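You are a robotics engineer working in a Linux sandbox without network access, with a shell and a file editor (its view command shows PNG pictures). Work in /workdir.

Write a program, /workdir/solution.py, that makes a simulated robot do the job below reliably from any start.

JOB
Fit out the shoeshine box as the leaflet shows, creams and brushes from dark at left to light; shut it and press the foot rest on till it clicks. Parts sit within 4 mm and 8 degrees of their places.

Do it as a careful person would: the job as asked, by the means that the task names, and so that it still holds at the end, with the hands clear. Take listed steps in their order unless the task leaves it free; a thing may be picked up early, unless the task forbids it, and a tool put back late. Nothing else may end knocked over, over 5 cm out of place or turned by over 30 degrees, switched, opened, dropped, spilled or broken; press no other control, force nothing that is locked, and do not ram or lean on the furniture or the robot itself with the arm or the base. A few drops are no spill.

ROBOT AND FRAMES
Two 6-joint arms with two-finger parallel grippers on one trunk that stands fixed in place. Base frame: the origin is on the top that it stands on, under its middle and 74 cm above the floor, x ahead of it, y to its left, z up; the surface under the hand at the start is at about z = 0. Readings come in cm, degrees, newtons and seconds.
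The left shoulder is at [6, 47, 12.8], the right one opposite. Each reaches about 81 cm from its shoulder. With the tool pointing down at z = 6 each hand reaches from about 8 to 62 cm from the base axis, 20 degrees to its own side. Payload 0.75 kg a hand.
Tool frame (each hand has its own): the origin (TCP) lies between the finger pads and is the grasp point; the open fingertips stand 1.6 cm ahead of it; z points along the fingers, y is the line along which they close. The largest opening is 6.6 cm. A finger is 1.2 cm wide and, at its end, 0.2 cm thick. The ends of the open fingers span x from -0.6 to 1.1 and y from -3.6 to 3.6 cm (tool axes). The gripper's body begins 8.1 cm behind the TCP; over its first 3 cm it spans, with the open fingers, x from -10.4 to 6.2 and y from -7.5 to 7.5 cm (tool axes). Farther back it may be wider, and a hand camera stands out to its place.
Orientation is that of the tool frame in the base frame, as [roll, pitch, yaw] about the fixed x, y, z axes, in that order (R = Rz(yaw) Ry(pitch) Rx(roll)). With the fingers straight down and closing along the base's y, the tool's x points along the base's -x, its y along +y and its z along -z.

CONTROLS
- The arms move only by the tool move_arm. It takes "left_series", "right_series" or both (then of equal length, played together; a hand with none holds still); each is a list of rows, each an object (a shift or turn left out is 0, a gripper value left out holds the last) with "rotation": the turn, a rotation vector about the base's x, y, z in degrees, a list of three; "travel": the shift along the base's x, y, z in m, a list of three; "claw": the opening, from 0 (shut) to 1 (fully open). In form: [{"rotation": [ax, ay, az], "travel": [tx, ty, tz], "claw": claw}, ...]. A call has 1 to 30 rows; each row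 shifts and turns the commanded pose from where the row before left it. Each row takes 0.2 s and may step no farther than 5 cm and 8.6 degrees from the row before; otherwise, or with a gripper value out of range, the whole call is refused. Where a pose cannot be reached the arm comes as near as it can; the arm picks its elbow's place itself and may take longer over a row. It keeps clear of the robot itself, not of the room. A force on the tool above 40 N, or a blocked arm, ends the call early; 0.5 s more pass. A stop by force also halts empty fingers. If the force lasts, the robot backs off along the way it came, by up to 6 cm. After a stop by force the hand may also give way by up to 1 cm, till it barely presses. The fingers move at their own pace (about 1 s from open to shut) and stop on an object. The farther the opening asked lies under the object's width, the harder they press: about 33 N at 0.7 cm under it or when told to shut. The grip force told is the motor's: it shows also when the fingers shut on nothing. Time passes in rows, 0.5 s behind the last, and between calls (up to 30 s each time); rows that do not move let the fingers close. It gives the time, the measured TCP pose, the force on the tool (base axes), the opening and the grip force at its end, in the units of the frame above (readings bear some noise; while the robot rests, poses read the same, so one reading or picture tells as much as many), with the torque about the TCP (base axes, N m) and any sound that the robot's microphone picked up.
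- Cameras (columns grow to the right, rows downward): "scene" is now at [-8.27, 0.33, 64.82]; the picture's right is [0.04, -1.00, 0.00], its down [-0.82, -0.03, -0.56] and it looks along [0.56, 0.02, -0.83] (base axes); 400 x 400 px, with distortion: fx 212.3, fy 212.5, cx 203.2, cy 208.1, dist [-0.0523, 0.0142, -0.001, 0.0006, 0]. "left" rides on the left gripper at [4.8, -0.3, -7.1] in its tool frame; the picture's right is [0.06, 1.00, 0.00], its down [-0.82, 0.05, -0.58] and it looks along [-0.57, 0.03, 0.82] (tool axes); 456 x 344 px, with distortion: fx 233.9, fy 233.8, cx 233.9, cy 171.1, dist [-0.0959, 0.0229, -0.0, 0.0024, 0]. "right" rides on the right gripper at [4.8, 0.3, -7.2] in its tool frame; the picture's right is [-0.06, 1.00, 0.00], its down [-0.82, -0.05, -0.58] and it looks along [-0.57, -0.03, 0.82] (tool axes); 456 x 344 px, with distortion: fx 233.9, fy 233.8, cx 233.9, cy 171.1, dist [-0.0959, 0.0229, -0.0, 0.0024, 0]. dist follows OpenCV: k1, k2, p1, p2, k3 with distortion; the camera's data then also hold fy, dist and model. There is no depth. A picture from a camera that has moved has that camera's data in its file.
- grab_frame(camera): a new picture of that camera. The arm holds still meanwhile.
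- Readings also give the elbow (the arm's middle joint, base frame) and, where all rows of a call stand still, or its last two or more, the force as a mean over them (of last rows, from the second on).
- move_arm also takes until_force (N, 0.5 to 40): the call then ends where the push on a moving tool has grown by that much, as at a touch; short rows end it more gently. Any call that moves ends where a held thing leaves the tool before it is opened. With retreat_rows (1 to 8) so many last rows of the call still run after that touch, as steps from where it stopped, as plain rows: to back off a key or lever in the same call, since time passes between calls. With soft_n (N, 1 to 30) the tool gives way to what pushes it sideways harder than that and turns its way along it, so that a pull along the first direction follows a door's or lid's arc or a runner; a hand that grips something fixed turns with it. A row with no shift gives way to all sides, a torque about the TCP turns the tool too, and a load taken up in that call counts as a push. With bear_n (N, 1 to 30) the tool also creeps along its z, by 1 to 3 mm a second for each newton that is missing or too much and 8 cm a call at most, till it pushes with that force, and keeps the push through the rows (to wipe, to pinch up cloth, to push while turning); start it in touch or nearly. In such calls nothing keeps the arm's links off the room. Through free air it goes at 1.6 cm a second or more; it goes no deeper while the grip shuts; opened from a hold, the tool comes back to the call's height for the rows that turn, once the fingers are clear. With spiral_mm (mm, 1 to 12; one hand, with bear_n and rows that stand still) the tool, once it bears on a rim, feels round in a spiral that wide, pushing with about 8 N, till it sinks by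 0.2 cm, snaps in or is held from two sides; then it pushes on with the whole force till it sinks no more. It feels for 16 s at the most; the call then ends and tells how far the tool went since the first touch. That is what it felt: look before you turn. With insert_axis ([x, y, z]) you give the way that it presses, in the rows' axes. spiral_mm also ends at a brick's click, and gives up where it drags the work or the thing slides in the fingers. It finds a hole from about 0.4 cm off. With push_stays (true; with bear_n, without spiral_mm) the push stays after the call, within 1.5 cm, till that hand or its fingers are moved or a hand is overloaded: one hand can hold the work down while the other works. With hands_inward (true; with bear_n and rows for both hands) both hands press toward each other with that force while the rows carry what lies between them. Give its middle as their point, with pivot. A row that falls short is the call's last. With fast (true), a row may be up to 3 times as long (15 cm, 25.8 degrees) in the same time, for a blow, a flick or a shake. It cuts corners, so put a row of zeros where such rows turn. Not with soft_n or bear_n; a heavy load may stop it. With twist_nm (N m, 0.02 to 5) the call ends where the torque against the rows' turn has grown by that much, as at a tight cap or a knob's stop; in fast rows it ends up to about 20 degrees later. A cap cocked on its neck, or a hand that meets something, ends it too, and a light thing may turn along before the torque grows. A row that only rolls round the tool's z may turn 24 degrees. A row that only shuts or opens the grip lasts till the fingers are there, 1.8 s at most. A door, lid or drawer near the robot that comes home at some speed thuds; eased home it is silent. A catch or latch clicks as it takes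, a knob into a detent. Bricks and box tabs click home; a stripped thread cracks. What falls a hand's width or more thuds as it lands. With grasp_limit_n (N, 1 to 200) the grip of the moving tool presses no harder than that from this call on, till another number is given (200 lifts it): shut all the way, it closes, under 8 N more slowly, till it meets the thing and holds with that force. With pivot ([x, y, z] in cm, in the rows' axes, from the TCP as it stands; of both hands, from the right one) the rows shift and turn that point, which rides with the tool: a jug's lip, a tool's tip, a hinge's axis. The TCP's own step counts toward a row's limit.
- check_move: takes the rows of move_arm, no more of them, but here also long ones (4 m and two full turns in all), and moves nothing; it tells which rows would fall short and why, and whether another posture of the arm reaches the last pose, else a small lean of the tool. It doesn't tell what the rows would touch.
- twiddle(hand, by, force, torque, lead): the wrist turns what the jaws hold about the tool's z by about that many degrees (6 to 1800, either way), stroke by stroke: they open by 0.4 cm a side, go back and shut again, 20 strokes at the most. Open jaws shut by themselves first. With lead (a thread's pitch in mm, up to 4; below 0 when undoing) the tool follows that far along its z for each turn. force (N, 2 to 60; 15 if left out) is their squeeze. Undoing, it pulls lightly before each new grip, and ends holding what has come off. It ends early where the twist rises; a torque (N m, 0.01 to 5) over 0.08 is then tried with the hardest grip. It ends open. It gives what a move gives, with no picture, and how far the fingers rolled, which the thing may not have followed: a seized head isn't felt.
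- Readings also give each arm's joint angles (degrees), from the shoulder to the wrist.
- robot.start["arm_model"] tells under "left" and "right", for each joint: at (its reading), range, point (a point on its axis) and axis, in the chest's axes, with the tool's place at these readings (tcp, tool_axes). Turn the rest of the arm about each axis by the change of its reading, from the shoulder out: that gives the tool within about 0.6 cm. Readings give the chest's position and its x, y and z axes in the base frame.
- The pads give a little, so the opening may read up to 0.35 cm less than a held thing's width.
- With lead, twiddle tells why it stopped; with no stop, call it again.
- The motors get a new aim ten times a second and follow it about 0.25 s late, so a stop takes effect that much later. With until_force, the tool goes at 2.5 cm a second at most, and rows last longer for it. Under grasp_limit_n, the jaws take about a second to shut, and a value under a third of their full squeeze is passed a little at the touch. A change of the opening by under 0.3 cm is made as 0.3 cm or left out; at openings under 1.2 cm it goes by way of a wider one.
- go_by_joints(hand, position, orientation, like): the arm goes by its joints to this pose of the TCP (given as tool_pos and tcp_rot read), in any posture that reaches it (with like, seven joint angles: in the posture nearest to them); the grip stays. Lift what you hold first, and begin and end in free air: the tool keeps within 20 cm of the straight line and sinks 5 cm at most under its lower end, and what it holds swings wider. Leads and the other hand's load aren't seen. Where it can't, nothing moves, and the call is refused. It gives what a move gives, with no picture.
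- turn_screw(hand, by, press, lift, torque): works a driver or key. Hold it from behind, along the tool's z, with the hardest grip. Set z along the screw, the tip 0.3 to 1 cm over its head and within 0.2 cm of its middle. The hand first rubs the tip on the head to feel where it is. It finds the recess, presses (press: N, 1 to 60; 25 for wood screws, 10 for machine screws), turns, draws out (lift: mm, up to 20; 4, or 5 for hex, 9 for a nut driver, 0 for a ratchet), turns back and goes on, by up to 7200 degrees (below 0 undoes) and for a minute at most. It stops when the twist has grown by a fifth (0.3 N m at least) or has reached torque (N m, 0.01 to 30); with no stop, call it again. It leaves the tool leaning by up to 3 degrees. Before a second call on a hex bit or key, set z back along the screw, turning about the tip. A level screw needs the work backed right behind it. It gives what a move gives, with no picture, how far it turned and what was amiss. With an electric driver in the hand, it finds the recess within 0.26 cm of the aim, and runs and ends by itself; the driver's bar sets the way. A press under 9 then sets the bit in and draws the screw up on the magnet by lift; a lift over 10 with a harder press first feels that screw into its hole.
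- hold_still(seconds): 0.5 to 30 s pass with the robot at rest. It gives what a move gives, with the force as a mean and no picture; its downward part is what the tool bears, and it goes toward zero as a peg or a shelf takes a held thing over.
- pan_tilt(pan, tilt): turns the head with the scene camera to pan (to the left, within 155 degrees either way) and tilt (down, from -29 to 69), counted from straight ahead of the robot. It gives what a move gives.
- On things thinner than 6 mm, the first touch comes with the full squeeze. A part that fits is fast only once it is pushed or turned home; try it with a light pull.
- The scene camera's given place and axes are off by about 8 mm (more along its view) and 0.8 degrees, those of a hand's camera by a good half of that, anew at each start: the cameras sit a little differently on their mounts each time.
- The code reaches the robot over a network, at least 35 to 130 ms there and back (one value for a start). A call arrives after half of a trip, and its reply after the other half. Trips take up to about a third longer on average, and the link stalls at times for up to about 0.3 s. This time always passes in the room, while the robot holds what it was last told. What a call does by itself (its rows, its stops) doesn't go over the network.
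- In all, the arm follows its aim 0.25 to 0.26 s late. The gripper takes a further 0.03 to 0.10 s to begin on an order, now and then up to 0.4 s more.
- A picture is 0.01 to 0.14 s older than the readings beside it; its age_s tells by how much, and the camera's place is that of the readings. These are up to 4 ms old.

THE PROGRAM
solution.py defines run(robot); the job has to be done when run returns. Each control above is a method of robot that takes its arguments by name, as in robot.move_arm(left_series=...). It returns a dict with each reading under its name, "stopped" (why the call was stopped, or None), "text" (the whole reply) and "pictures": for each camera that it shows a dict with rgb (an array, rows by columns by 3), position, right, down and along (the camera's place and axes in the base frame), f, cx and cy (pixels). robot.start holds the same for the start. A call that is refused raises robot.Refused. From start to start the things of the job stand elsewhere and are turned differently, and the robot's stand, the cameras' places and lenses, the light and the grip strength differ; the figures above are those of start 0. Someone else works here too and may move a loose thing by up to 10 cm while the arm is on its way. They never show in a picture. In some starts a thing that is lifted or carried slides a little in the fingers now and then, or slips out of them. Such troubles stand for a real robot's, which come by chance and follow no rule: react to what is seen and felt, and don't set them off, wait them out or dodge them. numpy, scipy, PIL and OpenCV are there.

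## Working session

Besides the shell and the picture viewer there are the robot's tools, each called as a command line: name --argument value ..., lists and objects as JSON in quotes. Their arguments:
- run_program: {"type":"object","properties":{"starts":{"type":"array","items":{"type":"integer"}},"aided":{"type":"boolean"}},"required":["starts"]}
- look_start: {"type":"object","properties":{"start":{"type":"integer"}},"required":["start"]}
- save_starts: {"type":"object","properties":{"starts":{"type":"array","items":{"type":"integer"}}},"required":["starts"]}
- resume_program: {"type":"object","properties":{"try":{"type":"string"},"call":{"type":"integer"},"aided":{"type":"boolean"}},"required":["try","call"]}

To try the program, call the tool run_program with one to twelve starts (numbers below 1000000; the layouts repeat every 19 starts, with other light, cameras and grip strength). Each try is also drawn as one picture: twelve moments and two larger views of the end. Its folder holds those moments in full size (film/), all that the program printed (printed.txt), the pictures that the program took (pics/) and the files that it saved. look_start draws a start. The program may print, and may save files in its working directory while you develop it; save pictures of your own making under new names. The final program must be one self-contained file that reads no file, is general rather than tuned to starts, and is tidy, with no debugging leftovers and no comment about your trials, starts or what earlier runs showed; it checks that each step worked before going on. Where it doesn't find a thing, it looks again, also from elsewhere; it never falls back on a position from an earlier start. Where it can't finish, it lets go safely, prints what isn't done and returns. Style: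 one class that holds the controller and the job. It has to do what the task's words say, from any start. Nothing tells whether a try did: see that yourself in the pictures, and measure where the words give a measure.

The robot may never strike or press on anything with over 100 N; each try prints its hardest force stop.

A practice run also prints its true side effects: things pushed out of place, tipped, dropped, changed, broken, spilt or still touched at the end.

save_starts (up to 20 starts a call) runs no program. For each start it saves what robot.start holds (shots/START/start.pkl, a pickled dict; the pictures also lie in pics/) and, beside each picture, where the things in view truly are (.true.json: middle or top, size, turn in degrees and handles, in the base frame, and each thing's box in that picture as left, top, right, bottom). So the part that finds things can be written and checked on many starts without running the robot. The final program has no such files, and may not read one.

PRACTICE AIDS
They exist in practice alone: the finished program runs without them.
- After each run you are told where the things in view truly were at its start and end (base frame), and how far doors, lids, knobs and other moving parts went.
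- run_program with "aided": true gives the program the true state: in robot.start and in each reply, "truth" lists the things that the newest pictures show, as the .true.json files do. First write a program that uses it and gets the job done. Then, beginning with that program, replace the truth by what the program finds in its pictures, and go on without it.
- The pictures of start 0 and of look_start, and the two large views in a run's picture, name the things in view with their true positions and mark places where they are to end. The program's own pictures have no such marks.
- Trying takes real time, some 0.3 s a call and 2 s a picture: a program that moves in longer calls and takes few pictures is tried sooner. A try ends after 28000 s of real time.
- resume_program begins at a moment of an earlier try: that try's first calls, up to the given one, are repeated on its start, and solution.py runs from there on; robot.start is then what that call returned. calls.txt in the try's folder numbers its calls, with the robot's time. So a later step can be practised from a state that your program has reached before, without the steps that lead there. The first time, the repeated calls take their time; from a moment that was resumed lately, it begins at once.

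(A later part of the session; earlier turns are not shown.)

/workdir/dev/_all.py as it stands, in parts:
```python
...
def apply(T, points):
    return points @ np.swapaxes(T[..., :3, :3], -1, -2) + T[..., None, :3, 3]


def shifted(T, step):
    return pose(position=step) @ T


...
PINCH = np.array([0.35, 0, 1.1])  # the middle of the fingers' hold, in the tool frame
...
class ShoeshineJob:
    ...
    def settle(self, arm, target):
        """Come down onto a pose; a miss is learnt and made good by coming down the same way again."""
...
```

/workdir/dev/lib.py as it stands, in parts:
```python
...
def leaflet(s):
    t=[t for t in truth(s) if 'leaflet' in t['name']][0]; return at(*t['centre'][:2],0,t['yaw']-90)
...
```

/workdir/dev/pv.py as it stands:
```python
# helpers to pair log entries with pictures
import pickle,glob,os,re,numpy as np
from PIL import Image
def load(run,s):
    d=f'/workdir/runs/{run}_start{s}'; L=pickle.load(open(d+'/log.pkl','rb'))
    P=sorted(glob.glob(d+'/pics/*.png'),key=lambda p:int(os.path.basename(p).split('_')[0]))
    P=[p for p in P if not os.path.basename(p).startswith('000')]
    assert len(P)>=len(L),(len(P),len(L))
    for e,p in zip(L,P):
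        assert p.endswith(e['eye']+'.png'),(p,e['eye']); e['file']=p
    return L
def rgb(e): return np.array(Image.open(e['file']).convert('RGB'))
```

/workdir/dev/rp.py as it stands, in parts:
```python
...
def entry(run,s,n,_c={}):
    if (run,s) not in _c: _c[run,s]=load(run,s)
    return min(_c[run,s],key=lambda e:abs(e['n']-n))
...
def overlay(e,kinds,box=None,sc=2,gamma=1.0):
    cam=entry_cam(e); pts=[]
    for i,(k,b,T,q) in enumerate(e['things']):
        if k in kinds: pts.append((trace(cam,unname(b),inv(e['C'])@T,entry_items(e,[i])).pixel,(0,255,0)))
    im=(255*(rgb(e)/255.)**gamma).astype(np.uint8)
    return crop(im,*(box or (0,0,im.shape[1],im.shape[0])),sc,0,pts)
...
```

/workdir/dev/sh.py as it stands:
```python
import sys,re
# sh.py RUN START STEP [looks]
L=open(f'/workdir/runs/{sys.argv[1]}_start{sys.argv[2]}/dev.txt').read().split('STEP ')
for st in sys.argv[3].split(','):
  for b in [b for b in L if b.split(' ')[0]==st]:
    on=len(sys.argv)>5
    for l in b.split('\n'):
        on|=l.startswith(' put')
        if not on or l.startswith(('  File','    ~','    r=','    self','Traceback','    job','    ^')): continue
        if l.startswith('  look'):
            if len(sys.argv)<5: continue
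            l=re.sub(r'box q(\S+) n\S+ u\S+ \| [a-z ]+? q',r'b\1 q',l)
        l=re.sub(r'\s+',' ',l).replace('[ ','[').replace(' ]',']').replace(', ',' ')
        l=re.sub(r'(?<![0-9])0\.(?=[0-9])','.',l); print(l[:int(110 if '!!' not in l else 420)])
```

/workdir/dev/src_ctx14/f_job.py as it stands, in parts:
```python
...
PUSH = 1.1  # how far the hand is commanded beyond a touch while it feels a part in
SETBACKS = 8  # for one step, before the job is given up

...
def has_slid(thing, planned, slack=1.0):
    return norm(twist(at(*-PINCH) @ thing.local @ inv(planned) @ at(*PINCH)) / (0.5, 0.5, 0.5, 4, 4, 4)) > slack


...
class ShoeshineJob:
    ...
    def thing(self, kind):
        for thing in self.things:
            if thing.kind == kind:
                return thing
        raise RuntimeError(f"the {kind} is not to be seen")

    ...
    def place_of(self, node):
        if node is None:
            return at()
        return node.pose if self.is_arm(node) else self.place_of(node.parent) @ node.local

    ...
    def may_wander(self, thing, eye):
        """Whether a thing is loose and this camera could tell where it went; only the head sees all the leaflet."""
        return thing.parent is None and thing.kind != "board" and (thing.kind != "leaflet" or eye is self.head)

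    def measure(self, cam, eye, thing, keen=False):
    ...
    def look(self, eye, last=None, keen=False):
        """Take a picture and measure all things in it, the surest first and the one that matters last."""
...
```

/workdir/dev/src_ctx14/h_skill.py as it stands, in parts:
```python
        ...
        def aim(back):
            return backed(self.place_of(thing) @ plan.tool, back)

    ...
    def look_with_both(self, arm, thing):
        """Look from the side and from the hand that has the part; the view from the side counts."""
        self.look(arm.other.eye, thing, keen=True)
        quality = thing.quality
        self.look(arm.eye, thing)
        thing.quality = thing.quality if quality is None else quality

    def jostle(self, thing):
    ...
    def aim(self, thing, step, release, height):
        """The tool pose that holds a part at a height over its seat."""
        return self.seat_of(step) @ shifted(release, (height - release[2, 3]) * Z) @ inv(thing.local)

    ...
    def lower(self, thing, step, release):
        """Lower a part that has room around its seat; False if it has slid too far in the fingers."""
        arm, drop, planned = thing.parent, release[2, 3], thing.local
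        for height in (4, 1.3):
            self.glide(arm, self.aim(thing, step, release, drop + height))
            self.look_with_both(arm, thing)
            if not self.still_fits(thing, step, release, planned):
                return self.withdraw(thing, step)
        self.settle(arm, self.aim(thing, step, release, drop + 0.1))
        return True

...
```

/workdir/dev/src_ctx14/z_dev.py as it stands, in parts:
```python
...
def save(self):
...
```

```bash
cd /workdir/dev && cat > b6.py <<'EOF'
from rp import *
from PIL import Image
run,s=sys.argv[1],int(sys.argv[2]); kinds=sys.argv[4].split(',')
ims=[np.asarray(overlay(entry(run,s,n),kinds,None,2,.7)) for n in map(int,sys.argv[3].split(','))]
while len(ims)%2: ims.append(0*ims[0])
Image.fromarray(np.vstack([np.hstack(ims[i:i+2]) for i in range(0,len(ims),2)])).save('/workdir/pics/m.png')
EOF
python3 b6.py 031 81 282,285 'box,short divider,long divider'
```

```text
(no output)
```

View /workdir/pics/m.png

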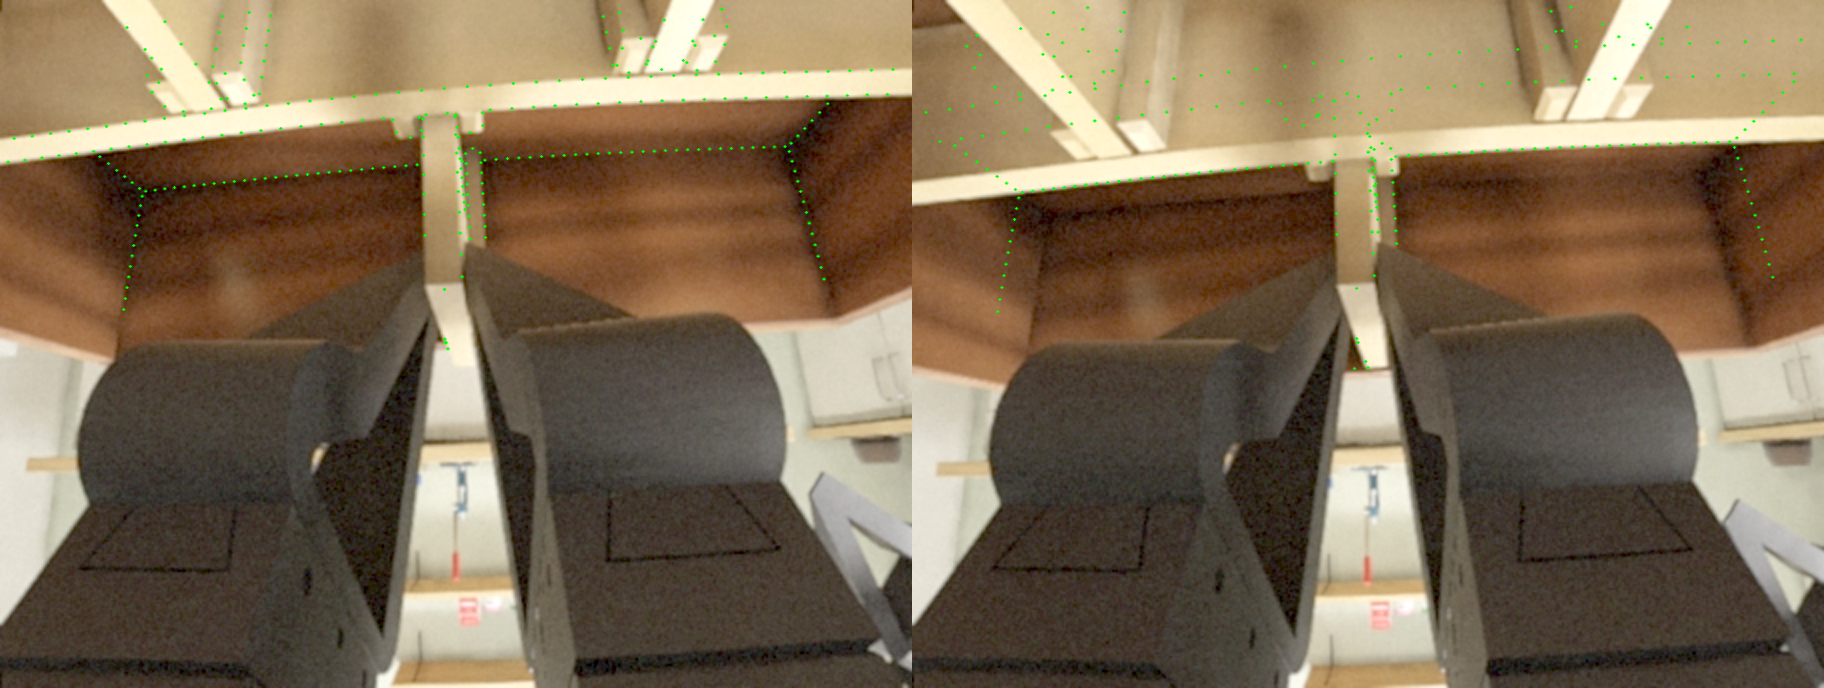

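```bash
cd /workdir/dev && python3 b6.py 031 77 38,40,43,45 'box,board,long divider,lid'; python3 sh.py 031 77 0 l a | head -24; sed -n 1,110p ../src/d_find.py
```

```text
0 long divider call 27 clock 67.9 cpu 14
 plan right 5.02 p[62.6 -8.9 4.6] z[.08 .86 -.5] cam[-0. -.5 -.9] [21. 64. 38. 62. 62. -88.]
 look 31 scene box .60 | None None bad: []
 look 32 right box .69 | q .53 [62.75 -.66 .9 .11 .08 -.08] bad: []
 look 34 right box .81 | q .52 [62.75 -.65 .89 .26 0. -.05] bad: []
 shut 36 right .54
 holds 36 right width .54 miss [-.1 -.14 -.02 -4.41 -.14 -2.35]
 look 38 right box .77 | q .85 [62.95 -.72 3.06 -.78 .47 -4.13] bad: []
 way .86 p[-0. -8.3 3.5] z[0. .87 -.49] cam[-0. -.5 -.9] -> p[0. 6.5 3.2] z[0. -.34 -.94] cam[0. .9 -.3] at [4
 wide 40 right box q.69 leap 2.4 [.66 -1.13 -.1 -.1 .07 -.6]
 look 40 right box .69 | q .83 [41.42 9.09 15.49 4.2 -9.33 6.15] bad: []
 plan left .86 p[40.2 15.3 19.] z[.19 -.26 -.95] cam[-.1 1. -.3] [-41. 9. 88. -5. 65. 46.]
 wide 43 left box q.70 leap 2.8 [-.63 1.12 .07 -.2 -.16 .65]
 look 43 left box .70 | q .75 [41.35 9.36 15.57 4.21 -9.21 5.98] bad: []
 look 45 left box .69 | q .67 [41.35 9.35 15.59 4.28 -9.3 5.98] bad: []
 shut 50 left .48
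 holds 50 left width .48 miss [-.15 .04 -.18 -.84 -.35 -.05]
 look 53 right box .34 | q .68 [41.26 9.36 15.56 4.28 -8.45 5.89] bad: []
 put left [0. 0. .1 0. 0. 0.] p[46.7 6.5 4.8] z[-0. -.34 -.94] cam[0. .9 -.3] [-40. 40. 65. -17. 63. 57.]
 look 58 right box .59 | q .66 [.02 -.14 8.59 .21 -.04 15.01] bad: []
 look 59 left box .63 | q .68 [-.04 -.08 8.61 .27 -.11 15.08] bad: []
 glide 60 [-.01 -.08 5.67 -.31 -.16 15.25] F [1.2 -.5 .1] .48
 glide 61 [-.06 .04 5.55 .3 .35 .03] F [-4.5 3.2 .5] .48
 look 62 right box .61 | q .69 [-.06 .02 5.62 .41 .05 .16] bad: []


# ---------------------------------------------------------- finding things

# The rounds of a search: the stride as a share of the body's size, the samples on it, the poses kept.
ROUNDS = ((0.16, 60, 40), (0.09, 100, 24), (0.05, 150, 12), (0.025, 250, 6), (0, 400, 1))


def grid(low, high, step):
    return np.stack(np.meshgrid(*(np.arange(a, b, step) for a, b in zip(low, high))), -1).reshape(-1, 2)


def misfit(cam, pixels, colour):
    """How the colours at some pixels differ from the expected ones, and the usual spread of that."""
    column, row = np.round(pixels).astype(int).T
    error = np.log(cam.image[row, column]) @ OPPONENT - COLOURS[colour, :3]
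    error[:, 1] -= COLOURS[colour, 6] * error[:, 0]
    return error - cam.tint, COLOURS[colour, 3:6]


def likelihood(cam, pixels, colour):
    """Log density of the colours at some pixels, with a floor for whatever is not modelled."""
    error, usual = misfit(cam, pixels, colour)
    return np.log(np.exp(-0.5 * ((error / usual) ** 2).sum(-1)) / usual.prod(-1) + 12)


def seen_from(view, items):
    return [(body, T) for (body, _), T in zip(items, inv(view) @ np.array([T for _, T in items]))]


def balance(cam, items):
    """Estimate the picture's exposure and colour cast from the things that are known."""
    pixels = grid((4, 4), cam.size - 4, 8)
    colour = cast(items, rays(cam, pixels))[1]
    known = (colour != UNKNOWN) & (colour != ROBOT)
    for slack in (3, 2, 1.5, 1):
        error, usual = misfit(cam, pixels[known], colour[known])
        weight = np.exp(-0.5 * ((error / usual / slack) ** 2).sum(1))[:, None] / usual ** 2
        prior = 30 / np.array([0.25, 0.07, 0.02]) ** 2
        cam.tint = cam.tint + ((weight * error).sum(0) - prior * cam.tint) / (weight.sum(0) + prior)


def evidence(cam, body, T, others):
    """Compare the picture with and without a body.

    Gives the mean gain in log likelihood, the number of pixels, and the share of it that shows."""
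    points = apply(T, body.corners)
    pixels = np.clip(project(cam, points), 0, cam.size - 1)
    low, high = pixels.min(0), pixels.max(0)
    step = max(1, round(np.sqrt(np.prod(high - low) / 1200)))
    pixels = grid(np.ceil(low), high, step)
    directions = rays(cam, pixels)
    depth, colour, _ = cast([(body, T)], directions)
    pixels, directions, depth, colour = (v[colour != UNKNOWN] for v in (pixels, directions, depth, colour))
    behind, other, _ = cast(others, directions)
    shows = depth < behind + 0.05
    gain = likelihood(cam, pixels[shows], colour[shows]) - likelihood(cam, pixels[shows], other[shows])
    inside = in_picture(cam, apply(T, body.samples[::3, 0]), 0).mean()
    return SimpleNamespace(gain=gain.sum() / (len(gain) + 1), pixels=len(gain) * step ** 2,
                           share=inside * len(gain) / (len(shows) + 1))


def sight(cam, view, others):
    """A picture taken from a pose, with what is known to be in it, in the camera's frame.

    For every second pixel it tells how much better each colour explains it than the known things do."""
    balance(cam, others)
    pixels = grid((0, 0), cam.size, 2)
    directions = rays(cam, pixels)
    depth, colour, _ = cast(others, directions)
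    gains = np.array([likelihood(cam, pixels, each) for each in range(ROBOT)]) - likelihood(cam, pixels, colour)
    return SimpleNamespace(cam=cam, view=view, others=others, directions=directions, depth=depth,
                           gains=gains * (colour != ROBOT))


def skin(body, random, count=500):
    """Evenly spread points on a body's surface, with their normals and colours."""
    triangles, normals = (np.vstack([getattr(s, key) for s in body.solids]) for key in ("triangles", "normals"))
    colours = np.concatenate([[s.colour] * len(s.normals) for s in body.solids])
    areas = norm(np.cross(triangles[:, 1] - triangles[:, 0], triangles[:, 2] - triangles[:, 0]))
    k = random.choice(len(areas), count, p=areas / areas.sum())
    points = np.einsum("nk,nkj->nj", random.dirichlet((1, 1, 1), count), triangles[k])
    bare = np.min([distance(s, points + 0.05 * normals[k]) for s in body.solids], 0) > 0
    return SimpleNamespace(points=points[bare], normals=normals[k][bare], colours=colours[k][bare])


def colour_scores(seen, surface, poses, count):
    """How much of a picture a body would explain at each of many poses."""
    poses = inv(seen.view) @ poses
    points = apply(poses, surface.points[:count])
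    ranges = norm(points)
    facing = -(surface.normals[:count] @ np.swapaxes(poses[:, :3, :3], 1, 2) * points).sum(-1) / ranges
    cells = np.round(project(seen.cam, points) / 2).astype(int)
    size = (seen.cam.size + 1) // 2
    inside = ((cells >= 0) & (cells < size)).all(-1) & (points[..., 2] > 2)
    cells = (cells[..., 1] * size[0] + cells[..., 0]) * inside
    shows = inside & (ranges < seen.depth[cells] + 0.8) & (facing > 0)
    return (seen.gains[surface.colours[:count], cells] * shows * facing / ranges ** 2).mean(1)


def guesses(seen, surface, attitudes_of, ground, random):
    """Random poses that put a body where the picture has its colours; it lies on z = 0, as if on the ground."""
    eye, directions = seen.view[:3, 3], seen.directions @ seen.view[:3, :3].T
    floors = ground(eye + seen.depth[:, None] * directions, 6)
    weights = np.maximum(seen.gains - 1, 0)[surface.colours[:30]].mean(0) * np.isfinite(floors) + 1e-12
    seeds = random.choice(len(weights), 5000, p=weights / weights.sum())
    poses = pose(turn(2, random.uniform(0, 360, len(seeds)))) @ random.choice(attitudes_of, len(seeds))
    anchors = apply(poses, random.choice(surface.points, (len(seeds), 1)))[:, 0]
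    reach = (anchors[:, 2] + np.maximum(floors[seeds], 0) - eye[2]) / np.minimum(directions[seeds, 2], -0.05)
    return shifted(poses, (eye + reach[:, None] * directions[seeds] - anchors) * (1, 1, 0))
```

View /workdir/pics/m.png

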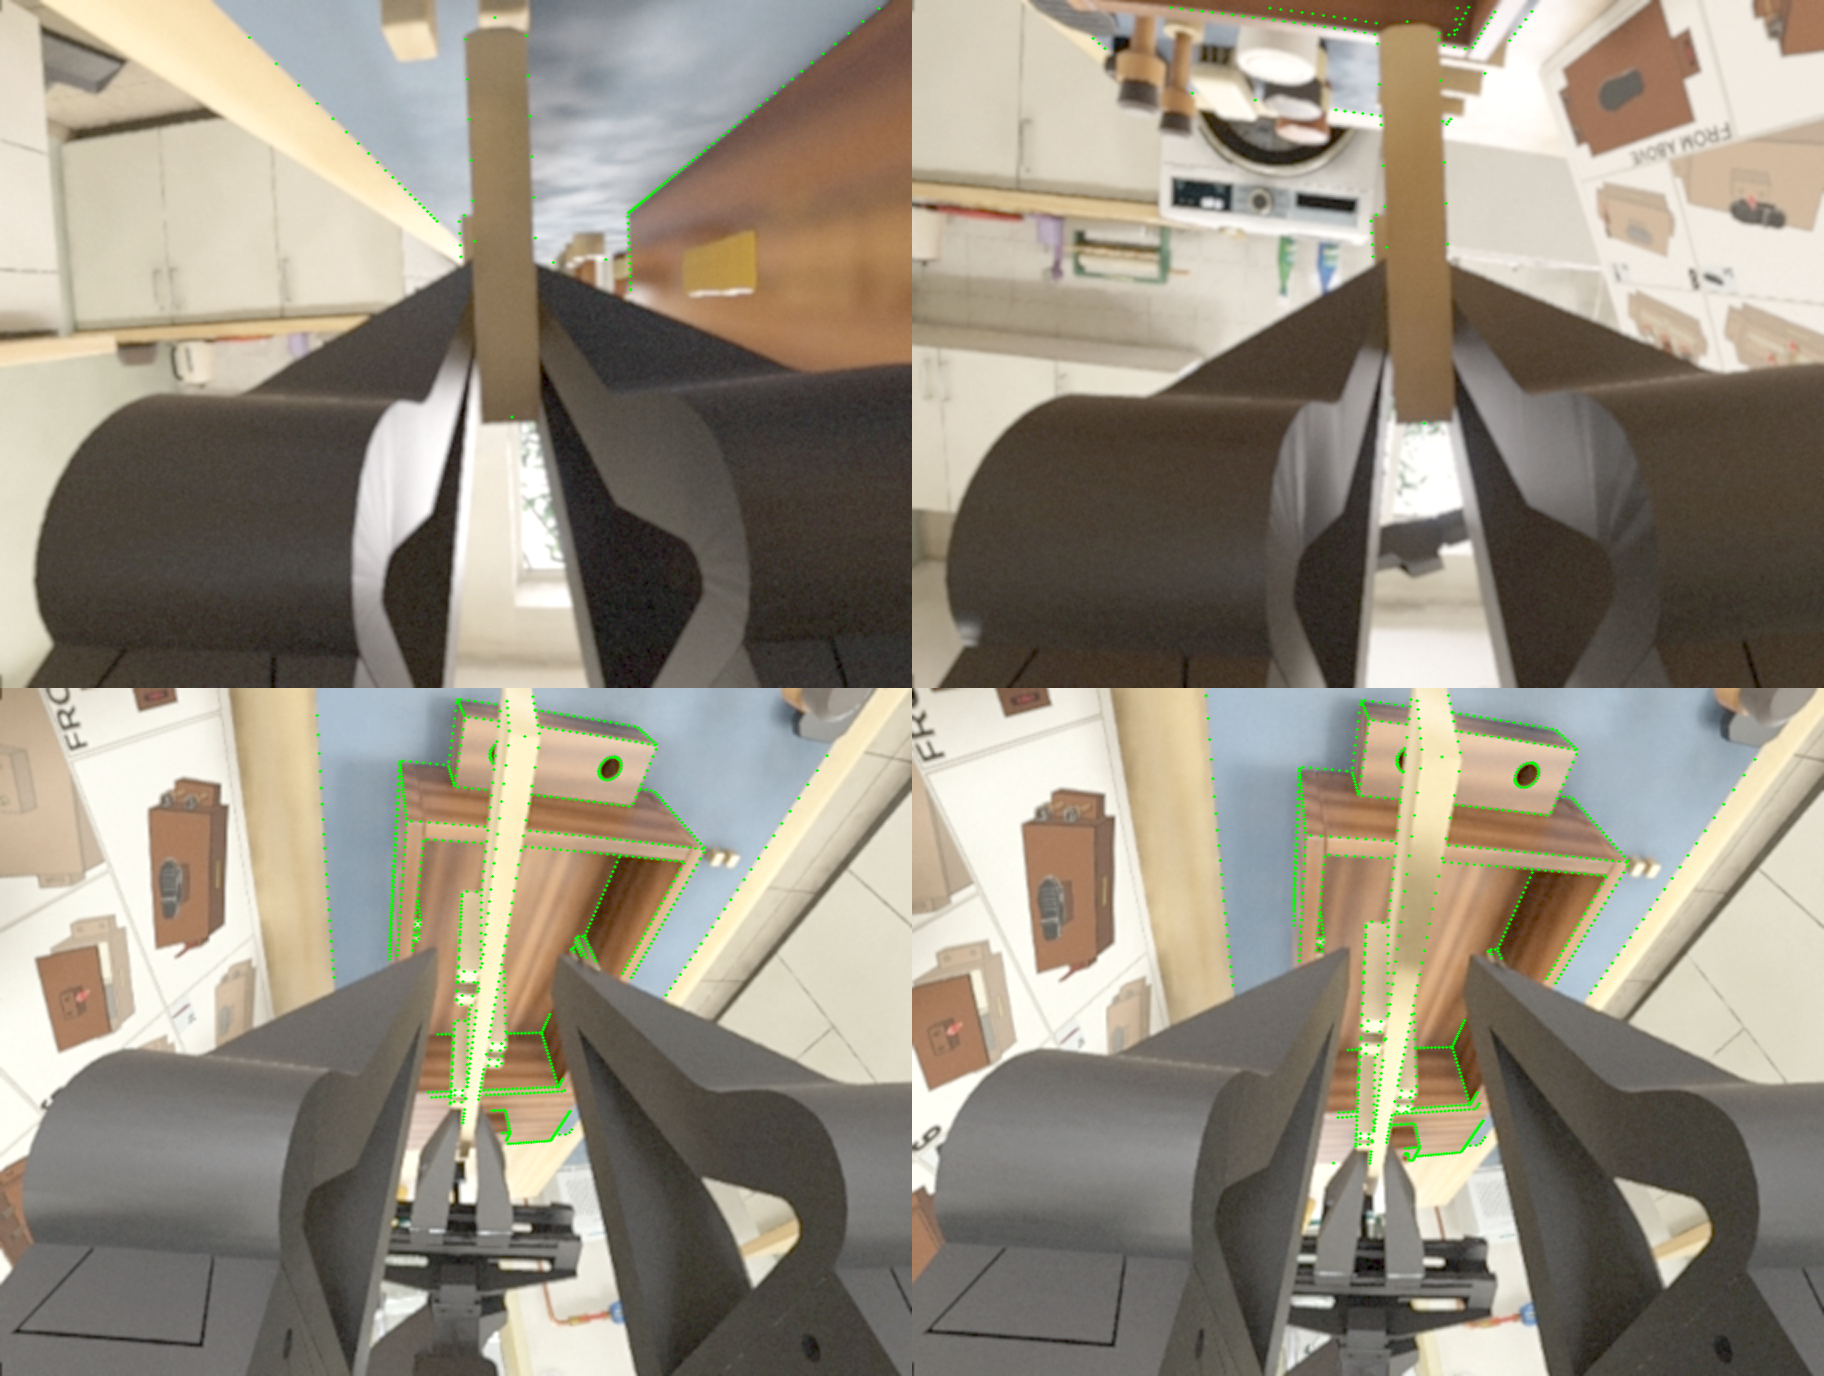

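```bash
cd /workdir && python3 - <<'EOF'
def rep(p,a,b):
    s=open(p).read(); assert s.count(a)==1,(p,a); open(p,'w').write(s.replace(a,b))
rep('src/f_job.py','''        """Whether a thing is loose and this camera could tell where it went; only the head sees all the leaflet."""
        return thing.parent is None and thing.kind != "board" and (thing.kind != "leaflet" or eye is self.head)
''','''        """Whether a thing is loose and this camera could tell where it went.

        Only the head sees all the leaflet, and a hand that holds a part sees too little beside it."""
        if eye is not self.head and (thing.kind == "leaflet" or eye.parent.held):
            return False
        return thing.parent is None and thing.kind != "board"
''')
rep('src/h_skill.py','''        quality = thing.quality
        self.look(arm.eye, thing)
        thing.quality = thing.quality if quality is None else quality
''','''        quality, seen = thing.quality, thing.local
        self.look(arm.eye, thing)
        if quality is not None:
            thing.quality = quality
            if arm.held and has_slid(thing, seen):
                self.look(arm.other.eye, thing, keen=True)
''')
rep('src/h_skill.py','''        self.settle(arm, self.aim(thing, step, release, drop + 0.1))
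''','''        overhang = apply(self.place_of(thing), thing.body.centre) - apply(arm.pose, PINCH)
        self.settle(arm, shifted(self.aim(thing, step, release, drop + 0.1), SWING * overhang[0] * (1, 1, 0)))
''')
rep('src/f_job.py','''SETBACKS = 8 ''','''SWING = 0.02  # a part held off its middle lands nearer to the hand by this share of its overhang
SETBACKS = 8 ''')
EOF
sed -n 110,270p src/d_find.py
```

```text
    return shifted(poses, (eye + reach[:, None] * directions[seeds] - anchors) * (1, 1, 0))


def candidates(sights, body, rests, ground, count, free=False):
    """The likeliest poses of a body in some attitudes on the ground; if free, it may lean in any way."""
    random, size = np.random.default_rng(0), norm(body.half)
    surface = skin(body, random)
    poses = np.vstack([guesses(seen, surface, rests, ground, random) for seen in sights])
    for stride, samples, kept in np.repeat(ROUNDS, [1 + 2 * free] * 4 + [1], 0):
        centres = apply(poses, body.centre[None])[:, 0]
        floors = ground(centres, 0)
        laid = shifted(poses, np.maximum(floors, 0)[:, None] * Z)
        costs = -sum(colour_scores(seen, surface, laid, int(samples)) for seen in sights)
        marks = np.c_[centres, 0.3 * np.abs(poses[:, :3, :3] @ body.half)]
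        best = spaced(marks, np.where(np.isfinite(floors) & (costs < 0), costs, np.inf), max(kept, count), 0.3 * size)
        if not stride or not len(best):
            return laid[best[:count]]
        steps = random.normal(size=(30, len(best), 6)) * stride * (np.arange(30) > 0)[:, None, None]
        poses = displaced(body, poses[best], steps * (size, size, size * free, 80 * free, 80 * free, 80))


@lru_cache(maxsize=None)
def rests_of(kind):
    """The poses in which a part can lie on the plane z = 0; half of them are upright."""
    body = SHAPES[kind]
    planes = np.unique(np.round(ConvexHull(body.corners).equations, 3) + 0.0, axis=0)
    gaps = planes[:, :3] @ body.centre + planes[:, 3]
    feet = body.centre - gaps[:, None] * planes[:, :3]
    outside = (feet @ planes[:, :3].T + planes[:, 3] + 0.01 > 0).sum(1) > 1
    rests = [pose(Rotation.align_vectors(-Z, plane[:3])[0].as_matrix(), -plane[3] * Z) for plane in planes[~outside]]
    return np.array(rests + [at()] * len(rests))


def displaced(body, T, steps):
    """The poses of a body after shifts and turns about its middle, given in the base's axes."""
    centre = apply(T, body.centre[None])[..., 0, :]
    turns = Rotation.from_rotvec(steps[..., 3:].reshape(-1, 3), degrees=True).as_matrix()
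    turned = pose(turns.reshape(*steps.shape[:-1], 3, 3)) @ shifted(T, -centre)
    return shifted(turned, centre + steps[..., :3]).reshape(-1, 4, 4)


def turned_round(body, T):
    return displaced(body, T, np.array([0, 0, 0, 0, 0, 180]))[0]


def apart(body, first, second):
    """How far two poses of a body differ, leaving aside turns in which it looks the same."""
    return norm(apply(first, body.corners)[:, None] - apply(second, body.corners)).min(1).max()


def flips_of(body):
    """No turn, and the half turns about a body's own axes."""
    return at(*body.centre) @ pose([np.eye(3), *(turn(axis, 180) for axis in range(3))]) @ at(*-body.centre)


def flip_toward(body, T, former, whims=np.zeros(4)):
    """Of the flips that leave a body looking the same, the one that brings its pose nearest to a former one."""
    flips = flips_of(body)
    nearness = np.trace((inv(former) @ T @ flips)[:, :3, :3], axis1=1, axis2=2) + whims
    return flips[np.where([apart(body, flip, at()) < 0.3 for flip in flips], nearness, -np.inf).argmax()]


def polish(seen, body, T):
    """Slide a body to where its outline covers most of what is unexplained."""
    W, size = inv(seen.view), norm(body.half)
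    cells = rays_near(seen.directions, apply(W @ T, body.centre)[0], 1.3 * size)
    cells = np.random.default_rng(0).permutation(cells)[:5000]

    def covered(place):
        depth, colour, _ = cast([(body, W @ place)], seen.directions[cells])
        return seen.gains[colour, cells] @ ((colour != UNKNOWN) & (depth < seen.depth[cells] + 0.5))

    best, stride, ways = covered(T), 0.1, np.diag([size, size, 0, 0, 0, 60])[[0, 1, 5]]
    for _ in range(20):
        trials = displaced(body, T, np.r_[ways, -ways] * stride)
        scores = [covered(trial) for trial in trials]
        if max(scores) > best:
            best, T = max(scores), trials[np.argmax(scores)]
        elif stride < 0.03:
            break
        else:
            stride /= 2
    return T


def spaced(marks, costs, count, gap):
    """The indices of some cheap choices whose marks lie apart."""
    costs, chosen = costs.copy(), []
    while len(chosen) < count and np.isfinite(costs.min()):
        chosen.append(costs.argmin())
        costs[norm(marks - marks[chosen[-1]]) < gap] = np.inf
    return np.array(chosen, int)


def lying(body, T, doubt):
    """The covariance of a body's pose from its doubt along and about the base's axes."""
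    return spread(doubt, inv(T) @ at(*apply(T, body.centre)[0]))


def judge(seen, body, rest, doubt=None):
    """Fit a body near a pose in the base frame, and rate the fit by its edges and its colours."""
    slack = 0.3 + 0.03 * norm(body.half)
    covariance = lying(body, rest, doubt or (slack, slack, 0.3, 1.2, 1.2, 4))
    fit = align(seen.cam, body, inv(seen.view) @ rest, covariance, seen.others)
    if fit:
        fit.rest, fit.place, fit.seen = rest, seen.view @ fit.pose, evidence(seen.cam, body, fit.pose, seen.others)
        fit.score = fit.quality ** 2 * np.clip(fit.seen.gain + 0.5, 0, 4) * np.sqrt(fit.seen.pixels)
    return fit


def find(seen, body, rests, ground):
    """The best fit of a body that rests somewhere in a picture, tried both ways round."""
    fits, size = [], norm(body.half)
    for rank, T in enumerate(candidates([seen], body, rests, ground, 3)):
        for rest in (T, turned_round(body, T)):
            fits.append(judge(seen, body, polish(seen, body, rest) if size > 20 or not rank else rest))
    return max(filter(None, fits), key=lambda fit: fit.score, default=None)


def judge_together(sights, body, T, ground, free):
    """Fit a body near a pose to several pictures, and rate it by all of them and by how well it lies."""
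    slack = max(0.4, 0.07 * norm(body.half))
    doubt = np.array((slack, slack, slack, 5, 5, 5) if free else (slack, slack, 0.02, 0.2, 0.2, 5))
    blur = (0.08, 0.08, 0.08, 0.5, 0.5, 0.5)
    for share in (1, 0.5):
        covariance = lying(body, T, share * doubt)
        for seen in sights:
            fit = align(seen.cam, body, inv(seen.view) @ T, covariance + lying(body, T, blur), seen.others)
            if fit and fit.quality > 0.25:
                step, covariance = learnt(covariance, np.eye(6), fit.root, fit.u, fit.information)
                T = T @ motion(step)
    fits = [fit for seen in sights if (fit := judge(seen, body, T, blur)) and fit.seen.pixels > 40]
    good = [fit.score for fit in fits if fit.quality > 0.38 and fit.seen.gain > 0.3 and fit.seen.share > 0.3]
    corners = apply(T, body.corners)
    sunk = (ground(corners, 0) - corners[:, 2]).max()
    prior = 0.5 if sunk > 0.3 else 0.85 if free else 1.1 if T[2, 2] > 0.99 else 1
    return SimpleNamespace(rest=T, place=T, score=prior * sum(fit.score for fit in fits), views=len(fits),
                           promising=sum(good) > 15, sure=len(good) > 1 and sum(good) > 30 and sunk < 1.2)


def find_together(sights, body, rests, ground):
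    """The best fit to several pictures of a body that may have fallen in any way."""
    random, fits = np.random.default_rng(0), []
    searches = [(False, rests, 4)]
    for leaning, drop, count in ((8, 0.5, 2), (180, 3, 4))[:2 * (len(rests) > 1)]:
        leans = Rotation.from_rotvec(random.normal(0, leaning, (300, 3)), degrees=True).as_matrix()
        leans = leans @ random.choice(rests, 300)[:, :3, :3]
        heights = np.linspace(0, drop, 300) - (leans[:, 2] @ body.corners.T).min(1)
        searches.append((True, pose(leans, np.outer(heights, Z)), count))
    for free, starts, count in searches:
        for T in candidates(sights, body, starts, ground, count, free):
            twins = [T, turned_round(body, T), *(T @ flips_of(body)[1:] if len(rests) > 1 else ())]
            fits += [judge_together(sights, body, twin, ground, free) for k, twin in enumerate(twins)
                     if all(apart(body, twin, other) > 0.3 for other in twins[:k])]
    return max(fits, key=lambda fit: fit.score, default=None)


def convincing(fit, kind, strictness=1.0):
    least = 0.33 if kind == "leaflet" else 0.3 + 0.1 * strictness
    return (bool(fit) and fit.quality > least and fit.seen.gain > 0.3 and fit.seen.share > 0.55
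            and fit.score > 20 * strictness)
```

```bash
cd /workdir && cat build.sh && wc -l src/*.py && ./build.sh dev && wc -l solution.py && ls runs | tail -12
```

```text
#!/bin/bash
# build.sh [dev 'CKPT=None;LAST=13;SKIP=()']
cd /workdir; cat src/[a-y]_*.py > solution.py
if [ "$1" = dev ]; then echo "CKPT=None;RECOVER=False;LAST=13;SKIP=();DROPS=();EXP=None;$2" >> solution.py; cat src/z_dev.py >> solution.py; fi
python3 -m py_compile solution.py && wc -l solution.py
   129 src/a_geo.py
   261 src/b_model.py
   230 src/c_vision.py
   270 src/d_find.py
   248 src/e_plan.py
   484 src/f_job.py
   197 src/g_move.py
   566 src/h_skill.py
   121 src/z_dev.py
  2506 total
2507 solution.py
2507 solution.py
030_start68
030_start71
030_start76
030_start77
031_start70
031_start76
031_start77
031_start81
031_start82
031_start83
031_start84
031_start85
```

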